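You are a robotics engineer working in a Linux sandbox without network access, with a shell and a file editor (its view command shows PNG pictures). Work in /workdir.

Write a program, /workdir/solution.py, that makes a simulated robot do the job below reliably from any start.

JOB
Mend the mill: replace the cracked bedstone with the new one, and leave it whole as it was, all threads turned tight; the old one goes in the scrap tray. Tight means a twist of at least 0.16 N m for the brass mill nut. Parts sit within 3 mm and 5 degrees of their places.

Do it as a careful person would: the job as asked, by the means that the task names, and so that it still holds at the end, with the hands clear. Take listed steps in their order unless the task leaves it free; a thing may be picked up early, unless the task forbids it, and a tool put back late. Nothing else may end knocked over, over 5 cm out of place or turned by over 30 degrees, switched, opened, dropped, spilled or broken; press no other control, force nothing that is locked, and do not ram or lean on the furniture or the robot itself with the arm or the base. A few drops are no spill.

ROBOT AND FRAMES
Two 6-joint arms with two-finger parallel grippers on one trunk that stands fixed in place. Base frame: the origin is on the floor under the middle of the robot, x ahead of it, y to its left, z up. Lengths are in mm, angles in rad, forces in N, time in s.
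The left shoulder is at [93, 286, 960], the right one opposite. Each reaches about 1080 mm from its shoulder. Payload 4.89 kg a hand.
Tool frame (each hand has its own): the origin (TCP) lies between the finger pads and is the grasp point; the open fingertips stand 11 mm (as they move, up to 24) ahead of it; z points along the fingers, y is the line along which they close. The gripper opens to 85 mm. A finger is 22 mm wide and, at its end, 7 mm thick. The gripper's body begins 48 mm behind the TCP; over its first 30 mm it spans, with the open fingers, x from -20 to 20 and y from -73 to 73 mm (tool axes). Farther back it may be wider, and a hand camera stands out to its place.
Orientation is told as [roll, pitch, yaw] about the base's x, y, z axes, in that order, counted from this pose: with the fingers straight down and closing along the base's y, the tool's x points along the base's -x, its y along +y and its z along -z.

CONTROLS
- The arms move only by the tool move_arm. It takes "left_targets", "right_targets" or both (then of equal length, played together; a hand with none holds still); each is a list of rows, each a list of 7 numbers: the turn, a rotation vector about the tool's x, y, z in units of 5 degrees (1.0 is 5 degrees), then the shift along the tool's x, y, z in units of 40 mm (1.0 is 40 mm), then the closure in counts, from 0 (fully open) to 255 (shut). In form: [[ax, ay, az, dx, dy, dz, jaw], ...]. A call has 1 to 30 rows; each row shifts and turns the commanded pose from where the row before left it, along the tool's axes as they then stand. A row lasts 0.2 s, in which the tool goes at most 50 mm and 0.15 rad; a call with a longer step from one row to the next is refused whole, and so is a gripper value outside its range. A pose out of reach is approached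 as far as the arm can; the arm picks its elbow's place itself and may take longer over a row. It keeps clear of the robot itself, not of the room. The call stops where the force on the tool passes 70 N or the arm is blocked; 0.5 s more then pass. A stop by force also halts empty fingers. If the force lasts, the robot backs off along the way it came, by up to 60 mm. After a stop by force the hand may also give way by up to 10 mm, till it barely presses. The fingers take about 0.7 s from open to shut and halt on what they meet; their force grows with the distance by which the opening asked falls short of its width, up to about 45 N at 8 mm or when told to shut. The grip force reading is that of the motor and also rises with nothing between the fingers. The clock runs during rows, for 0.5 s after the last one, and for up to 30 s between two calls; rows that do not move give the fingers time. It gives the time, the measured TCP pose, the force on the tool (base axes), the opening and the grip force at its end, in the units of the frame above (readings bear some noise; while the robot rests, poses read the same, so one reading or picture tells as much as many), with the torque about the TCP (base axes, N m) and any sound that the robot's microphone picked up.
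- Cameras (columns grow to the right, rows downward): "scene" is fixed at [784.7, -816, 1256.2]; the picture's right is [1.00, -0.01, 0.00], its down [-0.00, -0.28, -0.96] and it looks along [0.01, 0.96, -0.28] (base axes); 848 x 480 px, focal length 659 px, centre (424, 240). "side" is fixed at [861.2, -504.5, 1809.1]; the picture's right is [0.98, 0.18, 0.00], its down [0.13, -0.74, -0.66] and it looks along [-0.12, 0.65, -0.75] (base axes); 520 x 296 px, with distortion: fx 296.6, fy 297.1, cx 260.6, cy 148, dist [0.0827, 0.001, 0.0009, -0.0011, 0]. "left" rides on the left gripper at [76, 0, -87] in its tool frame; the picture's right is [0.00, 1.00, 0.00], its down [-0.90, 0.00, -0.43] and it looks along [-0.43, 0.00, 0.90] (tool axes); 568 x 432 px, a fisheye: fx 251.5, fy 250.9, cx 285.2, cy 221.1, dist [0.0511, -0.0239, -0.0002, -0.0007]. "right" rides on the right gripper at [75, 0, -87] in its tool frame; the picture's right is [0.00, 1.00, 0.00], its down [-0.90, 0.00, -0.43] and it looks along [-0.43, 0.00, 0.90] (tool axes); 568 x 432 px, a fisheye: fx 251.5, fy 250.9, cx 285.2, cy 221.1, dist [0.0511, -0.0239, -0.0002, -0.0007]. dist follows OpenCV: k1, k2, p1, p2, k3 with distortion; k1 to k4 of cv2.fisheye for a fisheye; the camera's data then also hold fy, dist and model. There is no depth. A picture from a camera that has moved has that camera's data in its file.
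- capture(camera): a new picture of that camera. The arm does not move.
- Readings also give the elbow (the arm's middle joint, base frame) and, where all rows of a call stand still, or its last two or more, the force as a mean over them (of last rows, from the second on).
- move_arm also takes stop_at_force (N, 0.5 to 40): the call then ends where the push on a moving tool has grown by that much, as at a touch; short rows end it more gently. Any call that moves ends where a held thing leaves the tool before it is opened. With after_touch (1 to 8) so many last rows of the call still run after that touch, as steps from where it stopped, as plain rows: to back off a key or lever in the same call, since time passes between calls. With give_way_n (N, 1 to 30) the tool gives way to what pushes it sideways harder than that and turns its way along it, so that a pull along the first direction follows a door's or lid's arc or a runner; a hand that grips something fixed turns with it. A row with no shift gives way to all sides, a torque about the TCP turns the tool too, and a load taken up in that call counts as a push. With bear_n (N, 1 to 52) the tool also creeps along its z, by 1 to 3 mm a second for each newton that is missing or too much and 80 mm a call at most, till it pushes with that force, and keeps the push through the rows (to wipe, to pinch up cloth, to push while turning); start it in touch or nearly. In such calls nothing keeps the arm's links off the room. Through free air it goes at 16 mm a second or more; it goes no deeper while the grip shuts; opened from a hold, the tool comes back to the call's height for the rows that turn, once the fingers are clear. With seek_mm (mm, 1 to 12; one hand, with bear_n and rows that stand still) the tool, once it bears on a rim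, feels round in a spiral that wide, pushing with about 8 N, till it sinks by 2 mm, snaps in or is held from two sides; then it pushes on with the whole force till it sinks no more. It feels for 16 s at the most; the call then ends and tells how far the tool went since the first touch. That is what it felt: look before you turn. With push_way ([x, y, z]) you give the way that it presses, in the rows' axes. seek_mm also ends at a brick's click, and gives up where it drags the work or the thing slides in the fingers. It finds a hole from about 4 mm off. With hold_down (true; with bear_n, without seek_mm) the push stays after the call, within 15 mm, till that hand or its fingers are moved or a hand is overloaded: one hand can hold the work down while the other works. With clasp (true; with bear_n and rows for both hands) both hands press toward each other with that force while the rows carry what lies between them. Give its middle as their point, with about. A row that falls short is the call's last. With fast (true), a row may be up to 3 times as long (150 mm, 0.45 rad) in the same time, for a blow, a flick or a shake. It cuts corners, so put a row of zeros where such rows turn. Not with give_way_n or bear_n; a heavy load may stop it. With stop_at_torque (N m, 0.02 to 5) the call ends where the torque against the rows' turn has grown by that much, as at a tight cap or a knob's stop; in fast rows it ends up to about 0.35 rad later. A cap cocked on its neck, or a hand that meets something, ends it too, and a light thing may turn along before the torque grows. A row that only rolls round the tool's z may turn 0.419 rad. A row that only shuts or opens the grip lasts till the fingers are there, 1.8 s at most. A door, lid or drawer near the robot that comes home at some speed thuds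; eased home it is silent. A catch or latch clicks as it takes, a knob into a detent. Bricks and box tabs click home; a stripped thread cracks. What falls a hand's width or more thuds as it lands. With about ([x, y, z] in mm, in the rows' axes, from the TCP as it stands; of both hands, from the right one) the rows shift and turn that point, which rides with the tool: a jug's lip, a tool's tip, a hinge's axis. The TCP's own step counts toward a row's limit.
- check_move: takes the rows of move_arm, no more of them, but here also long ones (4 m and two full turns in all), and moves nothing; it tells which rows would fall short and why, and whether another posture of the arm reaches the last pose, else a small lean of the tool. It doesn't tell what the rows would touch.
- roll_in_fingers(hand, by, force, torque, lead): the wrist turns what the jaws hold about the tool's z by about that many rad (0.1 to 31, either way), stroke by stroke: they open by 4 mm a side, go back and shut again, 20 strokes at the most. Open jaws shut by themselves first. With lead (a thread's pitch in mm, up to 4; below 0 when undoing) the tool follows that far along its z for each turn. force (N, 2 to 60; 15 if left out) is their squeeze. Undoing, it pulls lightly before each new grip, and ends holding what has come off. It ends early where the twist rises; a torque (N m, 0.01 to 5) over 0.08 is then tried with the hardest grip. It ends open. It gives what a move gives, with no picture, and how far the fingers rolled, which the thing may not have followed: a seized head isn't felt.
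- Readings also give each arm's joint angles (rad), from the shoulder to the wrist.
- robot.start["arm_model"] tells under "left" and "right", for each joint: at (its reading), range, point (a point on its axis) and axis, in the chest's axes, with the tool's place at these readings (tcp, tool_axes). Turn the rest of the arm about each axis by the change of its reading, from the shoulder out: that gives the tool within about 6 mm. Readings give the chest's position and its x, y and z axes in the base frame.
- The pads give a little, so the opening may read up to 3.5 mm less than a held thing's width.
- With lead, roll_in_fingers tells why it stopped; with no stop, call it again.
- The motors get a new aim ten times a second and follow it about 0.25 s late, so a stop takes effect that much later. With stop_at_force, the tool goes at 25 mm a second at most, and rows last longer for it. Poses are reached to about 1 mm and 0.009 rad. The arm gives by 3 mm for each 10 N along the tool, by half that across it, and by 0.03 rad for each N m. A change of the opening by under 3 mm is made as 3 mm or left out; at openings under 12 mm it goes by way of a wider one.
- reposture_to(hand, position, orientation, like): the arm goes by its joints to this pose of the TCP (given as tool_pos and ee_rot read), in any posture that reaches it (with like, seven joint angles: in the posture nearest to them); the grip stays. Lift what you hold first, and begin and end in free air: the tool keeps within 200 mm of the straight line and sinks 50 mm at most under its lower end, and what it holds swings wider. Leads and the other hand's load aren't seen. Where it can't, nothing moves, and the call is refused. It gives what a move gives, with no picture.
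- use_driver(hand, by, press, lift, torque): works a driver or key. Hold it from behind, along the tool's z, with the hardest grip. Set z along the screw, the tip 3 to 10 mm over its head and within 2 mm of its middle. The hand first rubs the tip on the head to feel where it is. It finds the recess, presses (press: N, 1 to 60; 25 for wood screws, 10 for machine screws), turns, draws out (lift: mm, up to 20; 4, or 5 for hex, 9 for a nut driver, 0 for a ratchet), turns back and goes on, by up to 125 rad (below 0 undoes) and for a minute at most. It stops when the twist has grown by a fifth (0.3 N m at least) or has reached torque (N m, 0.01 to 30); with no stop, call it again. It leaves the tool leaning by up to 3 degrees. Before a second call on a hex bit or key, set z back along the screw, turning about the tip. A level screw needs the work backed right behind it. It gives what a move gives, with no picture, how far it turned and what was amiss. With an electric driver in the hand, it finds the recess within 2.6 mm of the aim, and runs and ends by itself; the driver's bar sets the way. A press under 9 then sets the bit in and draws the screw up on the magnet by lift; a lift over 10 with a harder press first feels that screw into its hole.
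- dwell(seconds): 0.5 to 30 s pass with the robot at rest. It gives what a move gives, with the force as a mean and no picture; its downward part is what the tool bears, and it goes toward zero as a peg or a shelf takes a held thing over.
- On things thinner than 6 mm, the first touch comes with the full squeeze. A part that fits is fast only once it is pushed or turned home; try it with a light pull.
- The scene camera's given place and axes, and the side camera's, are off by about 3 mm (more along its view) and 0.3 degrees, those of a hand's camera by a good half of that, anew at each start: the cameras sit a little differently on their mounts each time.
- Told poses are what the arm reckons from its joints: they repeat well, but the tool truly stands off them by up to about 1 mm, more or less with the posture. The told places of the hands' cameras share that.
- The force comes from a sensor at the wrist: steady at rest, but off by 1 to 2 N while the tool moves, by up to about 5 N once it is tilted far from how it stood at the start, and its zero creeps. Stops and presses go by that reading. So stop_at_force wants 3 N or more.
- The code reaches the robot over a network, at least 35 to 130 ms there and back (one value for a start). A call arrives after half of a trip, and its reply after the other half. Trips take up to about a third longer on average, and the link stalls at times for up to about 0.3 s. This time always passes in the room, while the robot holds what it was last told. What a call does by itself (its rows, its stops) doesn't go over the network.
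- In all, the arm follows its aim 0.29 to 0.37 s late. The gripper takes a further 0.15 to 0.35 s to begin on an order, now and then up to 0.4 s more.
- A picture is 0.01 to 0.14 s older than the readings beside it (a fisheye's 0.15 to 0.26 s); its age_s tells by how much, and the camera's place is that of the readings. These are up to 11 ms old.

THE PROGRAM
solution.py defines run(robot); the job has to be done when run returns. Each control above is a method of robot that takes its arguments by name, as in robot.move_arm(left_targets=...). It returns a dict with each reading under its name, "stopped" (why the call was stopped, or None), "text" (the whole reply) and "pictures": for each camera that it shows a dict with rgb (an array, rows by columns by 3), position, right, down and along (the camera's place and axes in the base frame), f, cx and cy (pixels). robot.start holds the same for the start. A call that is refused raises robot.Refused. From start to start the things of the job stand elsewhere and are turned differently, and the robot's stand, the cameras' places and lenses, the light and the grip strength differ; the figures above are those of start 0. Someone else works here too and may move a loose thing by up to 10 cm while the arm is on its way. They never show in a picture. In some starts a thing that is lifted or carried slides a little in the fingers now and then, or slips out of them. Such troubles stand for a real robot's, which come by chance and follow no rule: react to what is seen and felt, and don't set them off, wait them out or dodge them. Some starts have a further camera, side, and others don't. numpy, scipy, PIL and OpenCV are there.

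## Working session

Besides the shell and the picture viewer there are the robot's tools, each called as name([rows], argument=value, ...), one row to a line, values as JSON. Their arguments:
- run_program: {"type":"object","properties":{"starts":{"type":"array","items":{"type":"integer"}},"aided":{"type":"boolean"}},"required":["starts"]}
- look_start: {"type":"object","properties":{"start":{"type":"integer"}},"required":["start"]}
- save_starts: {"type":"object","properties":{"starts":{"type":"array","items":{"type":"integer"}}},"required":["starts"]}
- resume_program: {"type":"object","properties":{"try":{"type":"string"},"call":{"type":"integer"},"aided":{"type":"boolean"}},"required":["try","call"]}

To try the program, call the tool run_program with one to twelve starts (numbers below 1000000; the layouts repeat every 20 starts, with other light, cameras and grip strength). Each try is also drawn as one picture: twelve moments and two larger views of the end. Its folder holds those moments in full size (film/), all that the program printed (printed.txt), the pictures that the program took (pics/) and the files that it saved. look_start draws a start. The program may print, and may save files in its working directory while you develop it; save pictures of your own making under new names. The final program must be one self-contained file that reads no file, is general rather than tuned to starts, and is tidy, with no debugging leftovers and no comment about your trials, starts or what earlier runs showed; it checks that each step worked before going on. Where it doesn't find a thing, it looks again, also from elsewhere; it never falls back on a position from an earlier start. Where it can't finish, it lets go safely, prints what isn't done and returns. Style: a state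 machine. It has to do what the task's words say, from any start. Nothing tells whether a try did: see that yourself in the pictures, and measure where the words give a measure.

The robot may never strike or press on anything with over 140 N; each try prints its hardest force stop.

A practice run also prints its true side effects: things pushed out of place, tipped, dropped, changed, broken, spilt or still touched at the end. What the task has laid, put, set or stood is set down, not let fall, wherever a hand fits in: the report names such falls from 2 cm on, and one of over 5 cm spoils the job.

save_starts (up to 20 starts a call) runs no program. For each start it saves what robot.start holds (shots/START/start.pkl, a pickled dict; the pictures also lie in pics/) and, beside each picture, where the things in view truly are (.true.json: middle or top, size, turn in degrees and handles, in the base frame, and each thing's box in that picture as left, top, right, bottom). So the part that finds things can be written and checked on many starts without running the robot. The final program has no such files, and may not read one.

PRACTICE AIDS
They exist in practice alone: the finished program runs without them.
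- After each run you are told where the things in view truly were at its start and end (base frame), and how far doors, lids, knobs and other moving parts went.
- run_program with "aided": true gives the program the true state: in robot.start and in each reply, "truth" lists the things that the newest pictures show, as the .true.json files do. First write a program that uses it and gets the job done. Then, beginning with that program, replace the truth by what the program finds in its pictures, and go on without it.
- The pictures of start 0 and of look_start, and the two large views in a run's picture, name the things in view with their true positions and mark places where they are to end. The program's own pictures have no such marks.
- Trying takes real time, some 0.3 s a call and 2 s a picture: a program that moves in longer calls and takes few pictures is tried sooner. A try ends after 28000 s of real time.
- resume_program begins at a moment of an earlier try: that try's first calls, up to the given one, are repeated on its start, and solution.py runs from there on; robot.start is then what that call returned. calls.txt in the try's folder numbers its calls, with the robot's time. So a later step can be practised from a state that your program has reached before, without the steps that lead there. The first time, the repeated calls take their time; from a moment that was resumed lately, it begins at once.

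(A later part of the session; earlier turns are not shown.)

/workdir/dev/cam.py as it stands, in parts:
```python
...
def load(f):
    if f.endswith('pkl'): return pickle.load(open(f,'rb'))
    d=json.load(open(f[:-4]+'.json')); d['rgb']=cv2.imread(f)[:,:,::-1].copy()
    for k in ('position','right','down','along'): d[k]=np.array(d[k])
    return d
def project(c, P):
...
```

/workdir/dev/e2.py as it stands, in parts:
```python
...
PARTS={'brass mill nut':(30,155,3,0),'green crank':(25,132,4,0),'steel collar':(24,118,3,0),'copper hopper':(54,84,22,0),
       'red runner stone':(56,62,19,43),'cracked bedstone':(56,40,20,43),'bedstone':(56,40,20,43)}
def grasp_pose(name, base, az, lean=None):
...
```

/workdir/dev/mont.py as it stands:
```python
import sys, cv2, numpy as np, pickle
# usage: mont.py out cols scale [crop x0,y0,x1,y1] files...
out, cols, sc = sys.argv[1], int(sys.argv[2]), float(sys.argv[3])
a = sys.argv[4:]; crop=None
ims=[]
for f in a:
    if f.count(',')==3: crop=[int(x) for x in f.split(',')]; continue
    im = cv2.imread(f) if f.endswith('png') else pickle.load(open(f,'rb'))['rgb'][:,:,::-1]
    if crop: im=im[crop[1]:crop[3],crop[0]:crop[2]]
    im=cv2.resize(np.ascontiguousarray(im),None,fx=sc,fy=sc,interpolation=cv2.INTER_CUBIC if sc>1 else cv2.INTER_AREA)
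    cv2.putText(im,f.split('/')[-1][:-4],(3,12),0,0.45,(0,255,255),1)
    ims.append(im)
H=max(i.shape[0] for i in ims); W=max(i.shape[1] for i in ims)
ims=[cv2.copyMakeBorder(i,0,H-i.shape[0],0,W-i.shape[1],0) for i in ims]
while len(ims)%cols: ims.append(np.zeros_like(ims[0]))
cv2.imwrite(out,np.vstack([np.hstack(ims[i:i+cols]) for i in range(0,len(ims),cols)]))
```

```bash
mkdir -p /workdir/dev/src && cd /workdir/dev
cat > stats.py <<'EOF'
import sys,glob; sys.path.insert(0,'/workdir/dev')
from cam import *
def tone(c):
    a=cv2.GaussianBlur(c['rgb'].astype(np.float32),(0,0),0.8)+6
    l=np.log(a); return np.dstack([l[...,0]-l[...,1],l[...,2]-l[...,1],np.log(a.mean(2))])
def samp(c,T,P):
    uv=project(c,P); ok=(uv[:,0]>5)&(uv[:,0]<T.shape[1]-5)&(uv[:,1]>5)&(uv[:,1]<(250 if c.get('model')=='fisheye' else T.shape[0]-5))
    if ok.mean()<0.8: return None
    uv=uv[ok].astype(int); return np.median(T[uv[:,1],uv[:,0]],0)
a=np.linspace(0,6.28,40); ring=lambda p,r,z: np.c_[p[0]+r*np.cos(a),p[1]+r*np.sin(a),0*a+z]
def near(c,p,r,z):
    d=c['position']-np.array([p[0],p[1],0]); b=np.arctan2(d[1],d[0])+np.linspace(-.7,.7,12); return np.c_[p[0]+r*np.cos(b),p[1]+r*np.sin(b),0*b+z]
S={}
def add(k,v,w=0):
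    if v is not None: S.setdefault(k,[]).append(v-w)
for f in glob.glob('/workdir/runs/00[34]_*/*.pkl'):
    if 'start.pkl' in f or 'lost' in f: continue
    c=load(f); T=tone(c); th={t['name']:t for t in c['truth']}
    if 'green mill' not in th: continue
    m=th['green mill']['centre']; 
    g=T[:240].reshape(-1,3); g=g[(g[:,0]>.1)&(g[:,0]<.6)&(g[:,1]<-.15)&(g[:,1]>-.8)&(g[:,2]>3.3)]; w=np.median(g,0)
    add('wood abs',w); add('wood ring',samp(c,T,ring(m,110,800)),w); add('dish',samp(c,T,ring(m,52,843)),w)
    if 'scrap' in th: add('tray',samp(c,T,ring(th['scrap']['top'],40,804)),w)
    if 'beech paint case' in th: p=th['beech paint case']; y=np.radians(p['yaw']); add('case',samp(c,T,ring(np.array(p['centre'][:2])+95*np.array([np.cos(y),np.sin(y)]),30,808)),w)
    for n,r,z in (('bedstone',18,822),('red runner stone',18,822),('copper hopper',20,834),('steel collar',9,814),('brass mill nut',10,816)):
        if n in th and th[n]['centre'][2]<825 and c['position'][2]>900 and np.linalg.norm(c['position'][:2]-th[n]['centre'][:2])<200: add(n,samp(c,T,ring(th[n]['centre'],r,z)),w); add(n+' bore',samp(c,T,ring(th[n]['centre'],1.5,z)),w)
    n='green crank'
    if n in th and th[n]['centre'][2]<830 and np.linalg.norm(c['position'][:2]-th[n]['centre'][:2])<250: add(n,samp(c,T,ring(th[n]['centre'],3,808)),w)
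for s in range(20):
  for cam in ('scene','side'):
    c=load(f'/workdir/shots/{s}/pics/000_{cam}.png'); T=tone(c); m=[t for t in json.load(open(f'/workdir/shots/{s}/pics/000_scene.true.json'))['things'] if t['name']=='green mill'][0]['centre']
    add(cam+' wood',samp(c,T,near(c,m,95,800))); add(cam+' foot',samp(c,T,near(c,m,62,810))); add(cam+' dish',samp(c,T,near(c,m,50,843))); add(cam+' hopper',samp(c,T,near(c,m,22,902)));add(cam+' hub',samp(c,T,near(c,m,12,943)))
np.set_printoptions(precision=2,suppress=True)
for k,v in S.items(): v=np.array(v); print('%-22s'%k,len(v),np.percentile(v,4,0),np.median(v,0),np.percentile(v,96,0))
EOF
python3 stats.py; cd ../runs; python3 ../dev/mont.py ../v/m.png 5 0.6 004_start{21,29,38}/{A,B,C,D,E}.pkl
```

```text
wood abs               175 [ 0.17 -0.4   4.19] [ 0.25 -0.34  4.51] [ 0.28 -0.27  4.86]
wood ring              105 [-0.02 -0.   -0.15] [-0.01  0.02  0.03] [0.   0.07 0.16]
dish                   144 [-0.23  0.23  0.15] [-0.21  0.26  0.54] [-0.17  0.29  0.77]
tray                   84 [-0.49  0.47 -0.34] [-0.48  0.51  0.17] [-0.44  0.55  0.31]
bedstone               22 [-0.25  0.25  0.67] [-0.23  0.28  0.91] [-0.16  0.32  1.08]
bedstone bore          22 [-0.27  0.23 -0.39] [-0.24  0.26 -0.03] [-0.2   0.28  0.57]
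brass mill nut         17 [-0.11 -0.71 -0.79] [ 0.02 -0.42  0.08] [0.27 0.03 0.18]
brass mill nut bore    17 [ 0.03 -0.98 -1.44] [ 0.25 -0.74 -1.07] [ 0.32 -0.06 -0.63]
green crank            47 [-0.45  0.21 -0.44] [-0.41  0.25 -0.21] [-0.39  0.28 -0.09]
steel collar           14 [-0.25  0.18 -0.36] [-0.22  0.31  0.96] [-0.11  0.35  1.06]
steel collar bore      14 [-0.26 -0.02 -1.73] [-0.21  0.3  -0.61] [0.13 0.35 0.26]
copper hopper          4 [ 0.92 -0.41 -1.27] [ 0.94 -0.34 -1.21] [ 0.98 -0.33 -0.99]
copper hopper bore     6 [ 0.31 -0.16 -2.29] [ 0.48  0.14 -2.1 ] [ 0.58  0.2  -1.54]
case                   6 [ 0.07 -0.19 -0.06] [ 0.09 -0.12  0.08] [ 0.14 -0.1   0.48]
scene wood             20 [ 0.16 -0.41  4.39] [ 0.25 -0.38  4.57] [ 0.3  -0.29  4.76]
scene foot             20 [-0.22 -0.3   3.19] [-0.14 -0.13  3.84] [ 0.06 -0.04  4.54]
scene dish             20 [-0.03 -0.21  3.79] [ 0.06 -0.11  4.86] [ 0.17 -0.04  5.25]
scene hopper           20 [ 0.51 -0.84  3.78] [ 0.61 -0.75  3.99] [ 0.69 -0.65  4.27]
scene hub              20 [-0.18 -0.41  3.19] [-0.1  -0.19  3.54] [ 0.1  -0.13  3.99]
side wood              20 [-0.15 -0.37  4.37] [ 0.22 -0.29  4.57] [0.27 0.02 5.36]
side foot              20 [-0.15 -0.26  3.6 ] [-0.06 -0.11  4.09] [0.1  0.03 5.24]
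side dish              20 [-0.08 -0.1   4.83] [ 0.   -0.06  5.12] [ 0.05 -0.    5.21]
side hopper            20 [ 0.26 -0.51  3.8 ] [ 0.44 -0.38  4.09] [ 0.53 -0.17  4.57]
side hub               20 [-0.08 -0.8   3.18] [ 0.06 -0.32  3.56] [ 0.5  -0.15  3.86]
```

View /workdir/v/m.png

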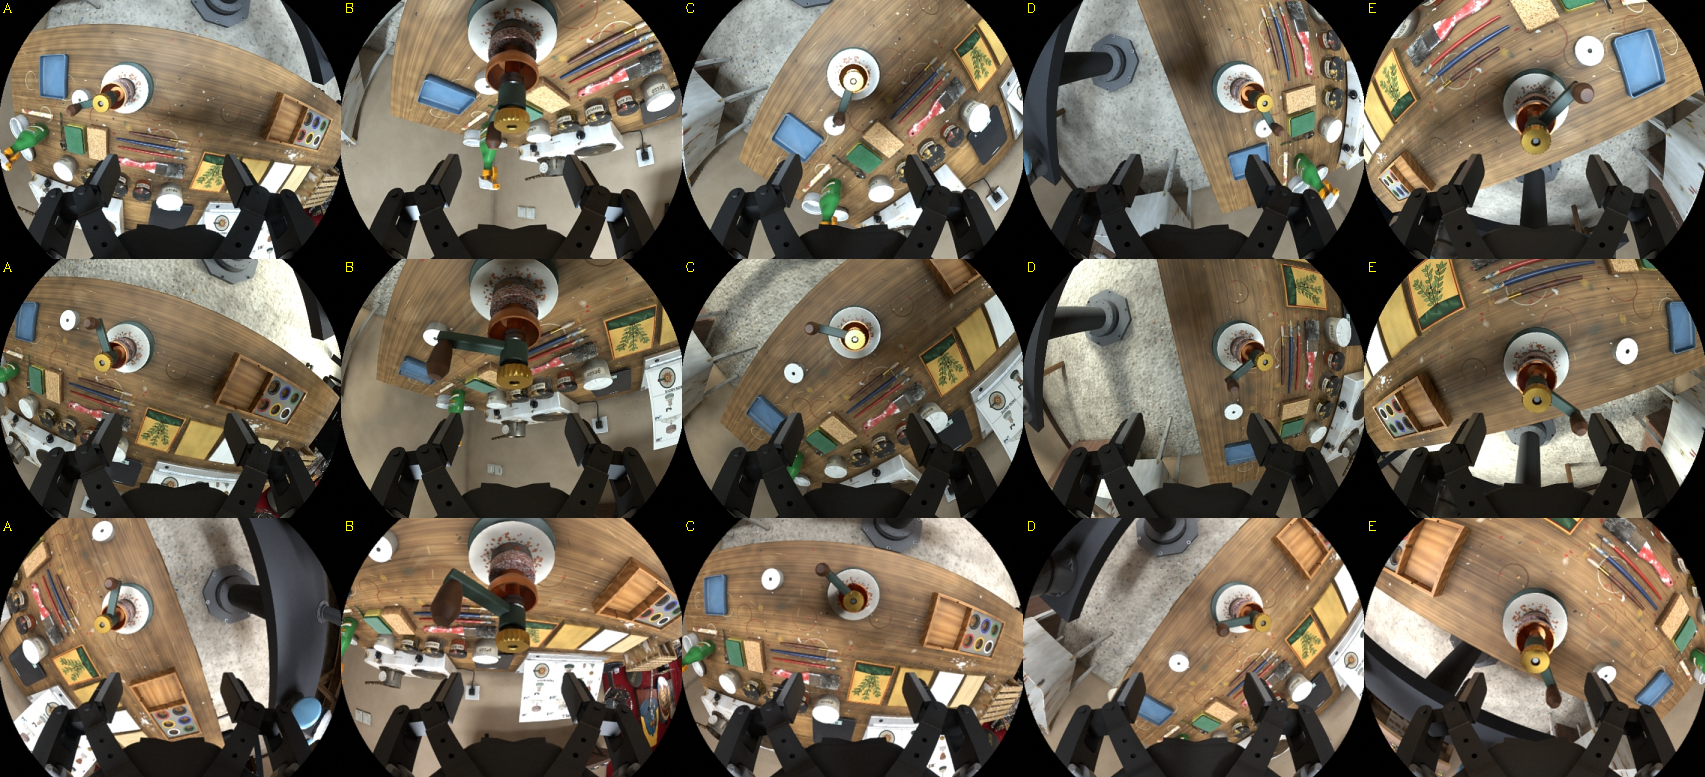

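```bash
cd /workdir/dev && cat > src/10_shapes.py <<'EOF'
"""Mend the pigment mill: swap its cracked bedstone for the new one.

The mill is a stack of parts on an upright spindle, closed by a brass nut. One hand takes the
stack apart, parks the parts on clear wood, lays the cracked stone in the scrap tray and builds
the stack up again on the new stone. Lengths are in mm, angles in rad, forces in N.
"""
import itertools
import math
from dataclasses import dataclass, replace
from enum import Enum, auto

import cv2
import numpy as np
from scipy import ndimage
from scipy.optimize import least_squares
from scipy.spatial.transform import Rotation

UP = np.array([0.0, 0.0, 1.0])


# ---------------------------------------------------------------- the things of the job

@dataclass(frozen=True)
class Shape:
    """A kind of thing. Heights count from its own underside; `seat` counts from the bench."""
    name: str
    colour: str
    radius: float
    height: float
    wall: float = None      # where the wall that has the top's colour begins, if it has one
    bore: float = 0.0
    seat: float = 0.0       # height of the underside when the part is on the mill
    tips: float = 3.0       # how high the fingertips stay in a grip
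    lean: float = 0.0       # how the hand leans to keep its body off the spindle


SPINDLE_TOP = 168.0
THREAD_PITCH = 1.25
CRANK_ARM = 62.0
CRANK_ARM_WIDTH = 12.0
CRANK_ARM_HEIGHT = 8.0
KNOB_RADIUS = 10.0
KNOB_HEIGHT = 44.0
FOOT_RADIUS = 66.0
TRAY_HALF = np.array([65.0, 55.0])
TRAY_WALL = 3.0
TRAY_FLOOR = 4.0
NOMINAL_BENCH = 800.0
STONE_LEAN = 0.75

MILL = Shape("mill", "pale", 59.0, 44.0)
TRAY = Shape("scrap tray", "blue", 85.0, 22.0, wall=0.0)
OLD_STONE = Shape("cracked bedstone", "grey", 28.0, 22.0, wall=0.0, bore=5.0, seat=40.0, tips=4.0, lean=STONE_LEAN)
NEW_STONE = Shape("new bedstone", "white", 28.0, 22.0, bore=5.0, seat=40.0, tips=4.0, lean=STONE_LEAN)
RUNNER = Shape("runner stone", "pink", 28.0, 22.0, bore=5.0, seat=62.0, lean=STONE_LEAN)
HOPPER = Shape("hopper", "copper", 27.0, 34.0, wall=25.0, bore=5.0, seat=84.0, tips=22.0)
COLLAR = Shape("collar", "steel", 12.0, 14.0, bore=5.0, seat=118.0)
CRANK = Shape("crank", "green", 13.0, 22.0, wall=0.0, bore=5.0, seat=132.0, tips=4.0)
NUT = Shape("nut", "brass", 15.0, 16.0, wall=6.0, bore=4.5, seat=155.0)
UPPER_PARTS = [RUNNER, HOPPER, COLLAR, CRANK, NUT]


def heading(angle):
    """Level unit vectors at these angles about the vertical."""
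    return np.stack([np.cos(angle), np.sin(angle), np.zeros_like(angle, dtype=float)], -1)


def wrap(angle):
    return (angle + math.pi) % math.tau - math.pi


def apart(a, b):
    """Level distance between points."""
    return np.linalg.norm(np.asarray(a)[..., :2] - np.asarray(b)[..., :2], axis=-1)


def ring(radius, height, count=48):
    return radius * heading(np.linspace(0, math.tau, count, endpoint=False)) + height * UP


@dataclass(frozen=True, eq=False)
class Thing:
    """A shape standing upright; `base` is the point under its axis."""
    shape: Shape
    base: np.ndarray
    yaw: float = 0.0
    quality: float = 0.0

    def gap(self, points):
        """Level distance of points from the thing's footprint, negative inside it."""
        offset = points[..., :2] - self.base[:2]
        cos, sin = math.cos(self.yaw), math.sin(self.yaw)
        along, across = offset @ [cos, sin], offset @ [-sin, cos]
        if self.shape is TRAY:
            return np.maximum(abs(along) - TRAY_HALF[0], abs(across) - TRAY_HALF[1])
        gap = np.hypot(along, across) - self.shape.radius
        if self.shape is CRANK:
            arm = np.hypot(along - np.clip(along, 0, CRANK_ARM), across) - CRANK_ARM_WIDTH / 2
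            return np.minimum(gap, arm)
        return gap

    def outline(self, eye):
        """Contours seen from `eye`, each as (points, outward directions, colour inside)."""
        shape = self.shape
        along, across = heading(self.yaw), heading(self.yaw + math.pi / 2)
        if shape is TRAY:
            spread = np.linspace(-0.8, 0.8, 12)[:, None]
            sides = [(sign * a, half, b * other) for sign in (1, -1)
                     for a, b, (half, other) in ((along, across, TRAY_HALF), (across, along, TRAY_HALF[::-1]))]
            edge = np.vstack([out * half + spread * run for out, half, run in sides])
            outward = np.repeat([out for out, _, _ in sides], len(spread), 0)
        else:
            outward = ring(1.0, 0.0)
            if shape is CRANK:
                outward = outward[outward @ along < 0.6]
            edge = shape.radius * outward
        top = np.full(len(edge), shape.height)
        foot = top if shape.wall is None else np.full(len(edge), shape.wall)
        if shape is CRANK:
            run = np.linspace(shape.radius + 5, CRANK_ARM - KNOB_RADIUS - 3, 14)[:, None] * along
            sides = np.repeat([across, -across], len(run), 0)
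            edge = np.vstack([edge, np.vstack([run, run]) + sides * CRANK_ARM_WIDTH / 2])
            outward = np.vstack([outward, sides])
            top, foot = np.r_[top, [CRANK_ARM_HEIGHT] * len(sides)], np.r_[foot, [0.0] * len(sides)]
        wall_shows = np.sum((eye - self.base - edge) * outward, 1) > 0
        contours = [(self.base + edge + np.where(wall_shows, foot, top)[:, None] * UP, outward, shape.colour)]
        if shape.bore:
            contours.append((self.base + ring(shape.bore, shape.height, 24), ring(1.0, 0.0, 24), "shade"))
        return contours


EOF
cat > src/20_vision.py <<'EOF'
# ---------------------------------------------------------------- seeing

def ramp(value, low, high):
    return np.clip((value - low) / (high - low), 0.0, 1.0)


# How well a pixel suits a colour, from its log redness, blueness and lightness against the bench's wood.
COLOURS = {
    "wood": lambda r, b, l: ramp(np.hypot(r, 0.75 * (b - 0.01)), 0.12, 0.06),
    "pale": lambda r, b, l: ramp(b, 0.08, 0.2) * ramp(r, -0.36, -0.28) * ramp(l, -0.45, 0.15),
    "white": lambda r, b, l: ramp(b, 0.08, 0.2) * ramp(r, -0.4, -0.32) * ramp(r, -0.06, -0.14) * ramp(l, 0.05, 0.6),
    "grey": lambda r, b, l: ramp(b, 0.06, 0.2) * ramp(r, -0.4, -0.3) * ramp(l, 0.6, 0.3),
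    "steel": lambda r, b, l: ramp(b - r, 0.08, 0.36) * ramp(r, -0.4, -0.3),
    "pink": lambda r, b, l: ramp(b, 0.06, 0.2) * ramp(r, -0.2, -0.1) * ramp(l, -0.6, 0.0),
    "copper": lambda r, b, l: ramp(r, 0.1, 0.3),
    "brass": lambda r, b, l: np.maximum(ramp(b, -0.08, -0.3) * ramp(r, 0.35, 0.2), ramp(l, 0.55, 0.85)),
    "green": lambda r, b, l: ramp(r, -0.18, -0.34) * ramp(b, 0.46, 0.38),
    "blue": lambda r, b, l: ramp(b, 0.25, 0.42) * ramp(r, -0.25, -0.38),
    "shade": lambda r, b, l: -l / 0.7,
}


class View:
    """A picture with the place and lens of its camera."""

    def __init__(self, picture):
        self.picture = picture
        self.remount(np.zeros(6))
        rgb = cv2.GaussianBlur(picture["rgb"].astype(np.float32), (0, 0), 0.7) + 6
        tone = np.log(np.dstack([rgb[..., 0] / rgb[..., 1], rgb[..., 2] / rgb[..., 1], rgb.mean(2)]))
        woody = (abs(tone[..., 0] - 0.25) < 0.14) & (abs(tone[..., 1] + 0.36) < 0.15) & (tone[..., 2] > 3.3)
        self.tone = tone - (np.median(tone[woody], 0) if woody.sum() > 500 else np.float32([0.25, -0.34, 4.5]))
        self.covered = np.zeros(rgb.shape[:2], np.uint8)
        if picture.get("model") == "fisheye":
            rows, columns = np.indices(self.covered.shape)
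            self.covered[np.hypot(columns - picture["cx"], rows - picture["cy"]) > 0.48 * rgb.shape[1]] = 1
        self.paints = {}

    def remount(self, mount):
        """Correct the told place by a shift and a turn, both in the camera's own axes."""
        told = np.array([self.picture[axis] for axis in ("right", "down", "along")], float)
        self.eye = self.picture["position"] + mount[:3] @ told
        self.axes = Rotation.from_rotvec(mount[3:]).as_matrix().T @ told

    def project(self, points):
        lens = self.picture
        x, y, z = np.moveaxis((points - self.eye) @ self.axes.T, -1, 0)
        if lens.get("model") == "fisheye":
            off = np.hypot(x, y) + 1e-9
            angle = np.minimum(np.arctan2(off, z), 1.5)
            scale = angle * np.polyval([*lens["dist"][::-1], 1.0], angle ** 2) / off
            u, v = x * scale, y * scale
        else:
            u, v = x / np.maximum(z, 1.0), y / np.maximum(z, 1.0)
            if "dist" in lens:
                k1, k2, p1, p2, k3 = lens["dist"]
                r2 = np.minimum(u * u + v * v, 4.0)
                gain = 1 + r2 * (k1 + r2 * (k2 + r2 * k3))
                u, v = (u * gain + 2 * p1 * u * v + p2 * (r2 + 2 * u * u),
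                        v * gain + 2 * p2 * u * v + p1 * (r2 + 2 * v * v))
        return np.stack([lens["cx"] + lens["f"] * u, lens["cy"] + lens.get("fy", lens["f"]) * v], -1)

    def silhouette(self, bodies):
        """Mask of the pixels that these convex bodies, each given by points on it, take up."""
        mask = np.zeros_like(self.covered)
        for points in bodies:
            pixels = np.clip(self.project(points), -3000, 3000).round().astype(np.int32)
            cv2.fillConvexPoly(mask, cv2.convexHull(pixels), 1)
        return cv2.dilate(mask, np.ones((5, 5), np.uint8))

    def cover(self, bodies):
        """From now on, leave out what these bodies hide."""
        self.covered |= self.silhouette(bodies)
        self.paints.clear()

    def paint(self, colour):
        """How well each pixel suits the colour; NaN where the view is covered."""
        if colour not in self.paints:
            tone = cv2.GaussianBlur(self.tone, (0, 0), 1.0) if colour in ("pink", "wood") else self.tone
            paint = cv2.GaussianBlur(COLOURS[colour](*np.moveaxis(tone, -1, 0)).astype(np.float32), (0, 0), 0.8)
            self.paints[colour] = np.where(self.covered, np.float32("nan"), paint)
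        return self.paints[colour]

    def read(self, colour, points):
        return sample(self.paint(colour), self.project(points))


def sample(image, pixels):
    """Interpolated values of a one-channel image; NaN outside it."""
    flat = np.clip(pixels, -9, 9999).reshape(-1, 2).astype(np.float32)
    padded = np.vstack([flat, np.zeros((-len(flat) % 512, 2), np.float32)]).reshape(-1, 512, 2)
    values = cv2.remap(image, padded, None, cv2.INTER_LINEAR, borderValue=math.nan)
    return values.ravel()[:len(flat)].reshape(pixels.shape[:-1])


def known_mean(values, axis, least=0.0):
    """Mean of the values that are known, as if at least that share of them were, the rest being zero."""
    count = np.maximum(np.isfinite(values).sum(axis), max(least * np.shape(values)[axis], 1))
    return np.nansum(values, axis) / count


def plane_grid(centre, span, cell):
    """Level square grid of points about `centre`, indexed [x, y]."""
    steps = np.arange(-round(span / cell), round(span / cell) + 1) * cell
    return centre + np.stack([*np.meshgrid(steps, steps, indexing="ij"), np.zeros((len(steps),) * 2)], -1)


def peaks(score, count, spacing):
    """Indices of the highest local maxima."""
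    tops = np.argwhere((score == ndimage.maximum_filter(score, spacing)) & (score > score.min()))
    return [tuple(tops[i]) for i in np.argsort(-score[tuple(tops.T)])[:count]]


def contrasts(view, thing, moves):
    """Colour step across each contour point, for each small move (dx, dy, dz, dyaw) of the thing."""
    found = []
    for points, outward, colour in thing.outline(view.eye):
        pixels = view.project(points)
        tangent = view.project(points + 0.2 * np.cross(UP, outward)) - pixels
        normal = tangent[:, ::-1] * [1, -1] / (np.linalg.norm(tangent, axis=1, keepdims=True) + 1e-9)
        normal *= np.sign(np.sum(normal * (view.project(points + 0.2 * outward) - pixels), 1, keepdims=True))
        swing = np.cross(UP, points - thing.base)
        slopes = np.array([(view.project(points + 0.01 * way) - pixels) / 0.01 for way in (*np.eye(3), swing)])
        moved = pixels + np.tensordot(moves, slopes, 1)
        paint = view.paint(colour)
        found.append(np.clip(sample(paint, moved - 1.6 * normal) - sample(paint, moved + 1.6 * normal), -1, 1))
    return np.hstack(found)


def align(views, thing, step=2.0, free_height=False):
    """Slide the thing's outline onto the pictures; its quality is the mean colour step across it."""
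    turns = thing.shape in (TRAY, CRANK)
    taps = np.arange(-3, 4)
    grid = np.array(list(itertools.product(taps, taps, taps if free_height else [0], taps / 55 if turns else [0])))
    for size in (step, step / 2, step / 4, 0.2):
        moves = grid * size
        score = known_mean(np.hstack([contrasts(view, thing, moves) for view in views]), 1, 0.6 / len(views))
        best = np.argmax(score - 1e-6 * np.abs(grid).sum(1))
        thing = Thing(thing.shape, thing.base + moves[best, :3], thing.yaw + moves[best, 3], float(score[best]))
    return thing


def locate(views, shape, centre, span):
    """The best match for an upright shape on the level of `centre`, within `span` of it, or None."""
    cell = 4.0 if shape in (TRAY, MILL) else 2.0
    level = {TRAY: 14.0, CRANK: 12.0}.get(shape, shape.height)
    grid = plane_grid(centre + level * UP, span + shape.radius + 20, cell)
    patch = plane_grid(np.zeros(3), 20 + (CRANK_ARM + 10 if shape is CRANK else shape.radius), cell)
    yaws = {TRAY: np.arange(12) * math.pi / 12, CRANK: np.arange(32) * math.tau / 32}.get(shape, [0.0])
    paints = np.array([view.read(shape.colour, grid) for view in views])
    seen, paint = np.float32(np.isfinite(paints).sum(0)), np.nansum(paints, 0)

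    def share(region):
        kernel = np.float32(region) / region.sum()
        blur = lambda image: cv2.filter2D(image, -1, kernel, borderType=cv2.BORDER_CONSTANT)
        return blur(paint) / np.maximum(blur(seen), 0.6)

    scores = []
    for yaw in yaws:
        gap = Thing(shape, np.zeros(3), yaw).gap(patch)
        inside = (gap < 0) & (gap > -22) if shape is MILL else gap < 0
        scores.append(share(inside) - share((gap > 4) & (gap < 16)))
    score = np.where(apart(grid, centre) <= span, np.max(scores, 0), -1.0)
    found = [align(views, Thing(shape, grid[i] - level * UP, yaws[np.argmax([s[i] for s in scores])]))
             for i in peaks(score, 4, 9) if score[i] > 0.12]
    return max(found, key=lambda thing: thing.quality, default=None)


def mill_candidates(views, bench):
    """Places where the pictures show the mill's bands of colour over one another, likeliest first."""
    grid = plane_grid(np.array([700.0, 0.0, bench]), 800, 8.0)[45:-45]
    bands = (("wood", 88, 0), ("green", 63, 9), ("pale", 48, 42), ("copper", 24, 107))
    score = np.zeros(grid.shape[:2])
    for view in views:
        towards = np.arctan2(view.eye[1] - grid[..., 1], view.eye[0] - grid[..., 0])
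        arc = heading(towards[..., None] + np.linspace(-1.1, 1.1, 5))
        shares = [known_mean(view.read(colour, grid[:, :, None] + radius * arc + height * UP), -1)
                  for colour, radius, height in bands]
        score += np.prod(np.array(shares) + 0.05, 0) ** 0.5
    return [grid[i] for i in peaks(ndimage.gaussian_filter(score, 1.0), 4, 15)]


def crank_yaw(views, mill):
    """The way that the crank points on the mill, as a thing, by the green of its arm."""
    base = mill.base + CRANK.seat * UP
    yaws = np.radians(np.arange(0, 360, 1.0))
    run = np.linspace(20, CRANK_ARM - 14, 12)[:, None]

    def strip(aside):
        points = base + run * heading(yaws)[:, None] + aside * heading(yaws + math.pi / 2)[:, None] + 3 * UP
        return known_mean(np.hstack([view.read("green", points) for view in views]), 1)

    half = CRANK_ARM_WIDTH / 2
    score = (strip(half - 2) + strip(2 - half) - strip(half + 4) - strip(-half - 4)) / 2
    score = ndimage.gaussian_filter1d(score, 2.0, mode="wrap")
    return Thing(CRANK, base, wrap(yaws[np.argmax(score)]), float(score.max()))


def calibrate(views, mill):
    """Fit the camera's mounting error and the mill's place to where the views show the dish and the nut.

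    Returns the mounting error and the mill; the views are corrected by it."""
    marks = []
    for view in views:
        for shape, seat in ((MILL, 0.0), (NUT, NUT.seat)):
            found = align([view], Thing(shape, mill.base + seat * UP), free_height=shape is MILL)
            if found.quality > 0.35:
                marks.append((view, seat + shape.height, view.project(found.base + shape.height * UP)))

    def misfit(x):
        for view in views:
            view.remount(x[:6] * [1, 1, 1, 0.001, 0.001, 0.001])
        errors = [(view.project(mill.base + x[6:] + height * UP) - pixel) / 0.7 for view, height, pixel in marks]
        return np.concatenate([*errors, x / [1.5, 1.5, 2.5, 5, 5, 5, 20, 20, 10]])

    x = least_squares(misfit, np.zeros(9), loss="soft_l1").x
    misfit(x)
    return x[:6] * [1, 1, 1, 0.001, 0.001, 0.001], replace(mill, base=mill.base + x[6:])


EOF
cat > src/30_hand_shape.py <<'EOF'
# ---------------------------------------------------------------- the hand's shape and the arm's reach

FULL_OPENING = 85.3
TOOL_DOWN = np.diag([-1.0, 1.0, -1.0])


def fingertip(opening):
    """How far the fingertips stand ahead of the TCP: their links swing forward as they close."""
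    return math.sqrt(57.15 ** 2 - (opening / 2 - 5.2) ** 2) - 32.2


def hand_bodies(opening):
    """Convex pieces of the gripper that its camera can see, as points in the tool frame."""
    half, tip = opening / 2, fingertip(opening)

    def slab(*sections):
        corners = [[(x, y, z) for x in (-depth, depth) for y in span] for depth, span, z in sections]
        return np.vstack([np.linspace(a, b, 5).reshape(-1, 3) for a, b in zip(corners, corners[1:])])

    pad = slab((11.5, (half - 1, half + 8), tip), (14, (half - 1, half + 14), tip - 38))
    links = slab((20, (half - 2, half + 32), tip - 36), (20, (2, 75), -70), (20, (2, 75), -95))
    return [pad, links, pad * [1, -1, 1], links * [1, -1, 1], slab((20, (-42, 42), -47), (38, (-42, 42), -90))]


EOF
cat > vt.py <<'EOF'
import sys,glob,time,pickle,json; sys.path.insert(0,'/workdir/dev')
from cam import load
exec(''.join(open(f).read() for f in sorted(glob.glob('/workdir/dev/src/[1-4]*.py'))))
np.set_printoptions(precision=1,suppress=True,linewidth=200)
def mkview(c,st=None,h=None):
    v=View(c); st=st or c.get('state')
    if c.get('model')=='fisheye':
        if h is None: h=min(('left','right'),key=lambda h:np.linalg.norm(c['position']-np.array(st[h+'_tool_pos'])))
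        p=np.array(st[h+'_tool_pos']); R=Rotation.from_euler('xyz',st[h+'_ee_rot']).as_matrix()@TOOL_DOWN
        v.cover([p+b@R.T for b in hand_bodies(max(0,st[h+'_opening']))]); v.p,v.R,v.opening=p,R,st[h+'_opening']
    return v
def truth(c): return {t['name']:t for t in c['truth']}
def base(t): return np.array(t['centre'][:2]+[t['foot_top_z'][0]],float)
def draw(v,things,sc=1):
    im=cv2.resize(np.ascontiguousarray(v.picture['rgb'][:,:,::-1]),None,fx=sc,fy=sc,interpolation=cv2.INTER_CUBIC)
    cs,_=cv2.findContours(cv2.resize(v.covered,None,fx=sc,fy=sc),cv2.RETR_LIST,cv2.CHAIN_APPROX_NONE); cv2.drawContours(im,cs,-1,(0,120,255),1)
    for t in things:
        if t is None: continue
        for P,_,_ in t.outline(v.eye):
            for u in v.project(P): cv2.circle(im,tuple(((u+.5)*sc-.5).round().astype(int).tolist()),1,(255,0,255),-1)
    return im
EOF
cat > t1.py <<'EOF'
from vt import *
out=[]
for f in sorted(glob.glob('/workdir/shots/*/start.pkl'))+sorted(glob.glob('/workdir/runs/004_*/start.pkl')):
    st=pickle.load(open(f,'rb'))
    th=truth(st) if 'truth' in st else {t['name']:t for t in json.load(open(f[:-9]+'pics/000_scene.true.json'))['things']}
    m=base(th['green mill']); t0=time.time()
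    vs={k:mkview(c,st,k) for k,c in st['pictures'].items()}
    c=mill_candidates([v for k,v in vs.items() if k!='side'],800.); c2=mill_candidates([vs['scene']],800.)
    out.append('%s:%d/%d'%(f.split('/')[-2][-2:],apart(c[0],m),apart(c2[0],m)))
print(' '.join(out),time.time()-t0)
for r in sorted(glob.glob('/workdir/runs/004_*')):
    cs=[load(f'{r}/{n}.pkl') for n in 'ABCDE']; vs=[mkview(c) for c in cs]; th={}
    for c in cs: th.update(truth(c))
    m=base(th['green mill']); t0=time.time()
    mill=locate(vs[:1],MILL,m+[15,-10,0],130); e0=mill.base-m
    mount,mill2=calibrate(vs,mill)
    each=[align([v],mill2) for v in vs]; nuts=[align([v],Thing(NUT,mill2.base+155*UP)) for v in vs]
    ck=crank_yaw(vs,mill2); hi=[vs[i] for i in (0,2,3,4)]
    s=locate(hi,NEW_STONE,mill2.base,480); t=locate(hi,TRAY,mill2.base,600)
    print(r[-2:],e0[:2],'%.2f'%mill.quality,'cal',mill2.base-m,mount*[1,1,1,1e3,1e3,1e3],'res',np.array([apart(e.base,mill2.base) for e in each]),np.array([apart(e.base,mill2.base) for e in nuts]),
      'yaw %.0f %.2f'%(wrap(ck.yaw-np.radians(th['green crank']['yaw']))*57.3,ck.quality),'stone',(s.base-base(th['bedstone']))[:2],'%.2f'%s.quality,'tray',(t.base-th['scrap']['top'])[:2],'%.0f %.2f'%((np.degrees(t.yaw)-th['scrap']['yaw']+90)%180-90,t.quality),'%.1fs'%(time.time()-t0))
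cv2.imwrite('/workdir/v/m.png',np.hstack([draw(v,[mill2,s,t,ck,Thing(NUT,mill2.base+155*UP)],1.5) for v in (vs[1],vs[4])]))
EOF
python3 t1.py
```

```text
0:6/2 1:15/21 10:6/6 11:10/10 12:14/21 13:5/9 14:13/23 15:8/4 16:13/3 17:12/26 18:8/12 19:12/26 2:12/19 3:6/6 4:2/6 5:14/9 6:39/39 7:7/4 8:11/16 9:11/19 21:8/15 24:2/8 29:4/23 30:17/23 31:3/11 32:7/21 33:10/27 35:8/4 36:3/5 37:7/16 38:8/16 39:12/24 0.2053520679473877
21 [-1.8 -2.2] 0.65 cal [ 0.5  0.6 -0.9] [ 0.5  1.1  2.7 -1.5 -1.7 -4.5] res [0.7 0.7 1.  0.5 1.1] [0.5 0.2 3.  0.5 0.4] yaw 0 0.55 stone [-0.8  0.3] 0.63 tray [ 2.8 -2.4] -0 0.60 0.7s
24 [-1.  -1.5] 0.57 cal [ 1.1  0.5 -1.5] [-1.3  1.6  0.7 -0.9  5.2 -3.3] res [0.5 1.6 1.  1.  1. ] [0.9 1.2 2.  0.  0.2] yaw 1 0.68 stone [ 0.4 -0.2] 0.75 tray [ 5.8 -3.6] 1 0.67 0.6s
29 [-3.5 -2. ] 0.61 cal [-0.6 -0.4 -2.7] [-1.7  0.5  3.5 -1.1  1.9 -1. ] res [0.7 0.9 1.8 0.4 0.5] [0.9 0.8 0.2 0.7 0. ] yaw 0 0.68 stone [-1.4 -0.1] 0.88 tray [ 4.7 -5.7] -1 0.73 0.6s
30 [ 1.9 -1.3] 0.61 cal [ 0.6 -0.1  0.1] [ 0.1 -1.   2.  -0.5  3.8 -0.9] res [0.7 1.  1.5 1.7 0.4] [0.7 0.3 1.3 0.6 0.2] yaw -1 0.72 stone [ 1.1 -0.6] 0.71 tray [6.8 0.9] 0 0.53 0.6s
31 [-0.5  2.8] 0.68 cal [-0.7  0.8 -0.7] [-0.5 -0.7 -1.7  2.4 -0.8 -0.7] res [0.4 0.7 1.3 0.9 0.7] [0.5 0.5 0.5 0.3 0. ] yaw 0 0.42 stone [-2.5  1.5] 0.80 tray [ 2.1 -4.2] 1 0.61 0.7s
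32 [ 0.  -0.7] 0.58 cal [-0.3 -0.4  0. ] [ 0.9  0.8 -1.3 -2.4  2.4  3.8] res [1.5 0.8 2.1 2.2 1. ] [1.  0.4 0.7 0.5 0.3] yaw 0 0.72 stone [-2.  -2.1] 0.68 tray [-2.5  3.4] 2 0.47 0.6s
33 [-0.3 -1.8] 0.69 cal [ 0.5 -0.2 -1.8] [ 1.1  1.2 -2.1 -0.9  0.9 -1.4] res [0.9 1.  0.8 1.7 1.4] [0.7 1.2 2.2 0.6 0. ] yaw -0 0.62 stone [-0.2 -0.2] 0.86 tray [ 7.6 -5.2] 0 0.76 0.7s
35 [ 2.2 -1.5] 0.65 cal [0.3 0.4 0.2] [ 0.7  0.1  1.   2.3  3.8 -0.2] res [0.8 2.  2.8 0.2 1.1] [0.5 1.5 1.2 0.5 0.2] yaw 0 0.51 stone [-0.7  1.1] 0.77 tray [ 5.3 -3.9] 1 0.54 0.6s
36 [-1.8 -1. ] 0.69 cal [-0.1 -0.5 -0.7] [ 0.5 -0.1 -1.4 -2.7 -0.6 -1.5] res [1.  1.5 1.1 0.9 0.5] [0.3 1.  1.2 0.6 0.3] yaw -1 0.74 stone [-1.1 -0.2] 0.80 tray [ 6.1 -5.5] -1 0.73 0.7s
37 [-1.3 -1.5] 0.62 cal [-1.1  1.1  0.6] [ 0.1  0.4 -0.5 -5.4  3.5  0.6] res [0.3 1.7 1.1 1.3 0.2] [1.  0.7 0.2 0.  0.3] yaw 0 0.73 stone [-1.6  1.8] 0.88 tray [-1.1 -4.9] -1 0.55 0.7s
38 [2.5 5.2] 0.62 cal [1.  1.5 0.3] [-0.3 -0.5 -2.7  3.1  1.9  4.4] res [1.3 0.8 1.3 1.3 0.5] [0.9 0.4 0.5 0.3 0.2] yaw 1 0.69 stone [0.2 2.7] 0.77 tray [-1.5 -8.6] -1 0.65 0.6s
39 [-0.3  2.1] 0.64 cal [1.6 0.6 1.2] [-1.5  1.5 -4.   0.3 -0.2  3.7] res [0.6 1.3 2.7 1.2 0.7] [0.9 0.5 1.1 0.7 0.3] yaw -1 0.70 stone [-0.4  0.9] 0.85 tray [2.5 5.5] 2 0.46 0.7s
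```

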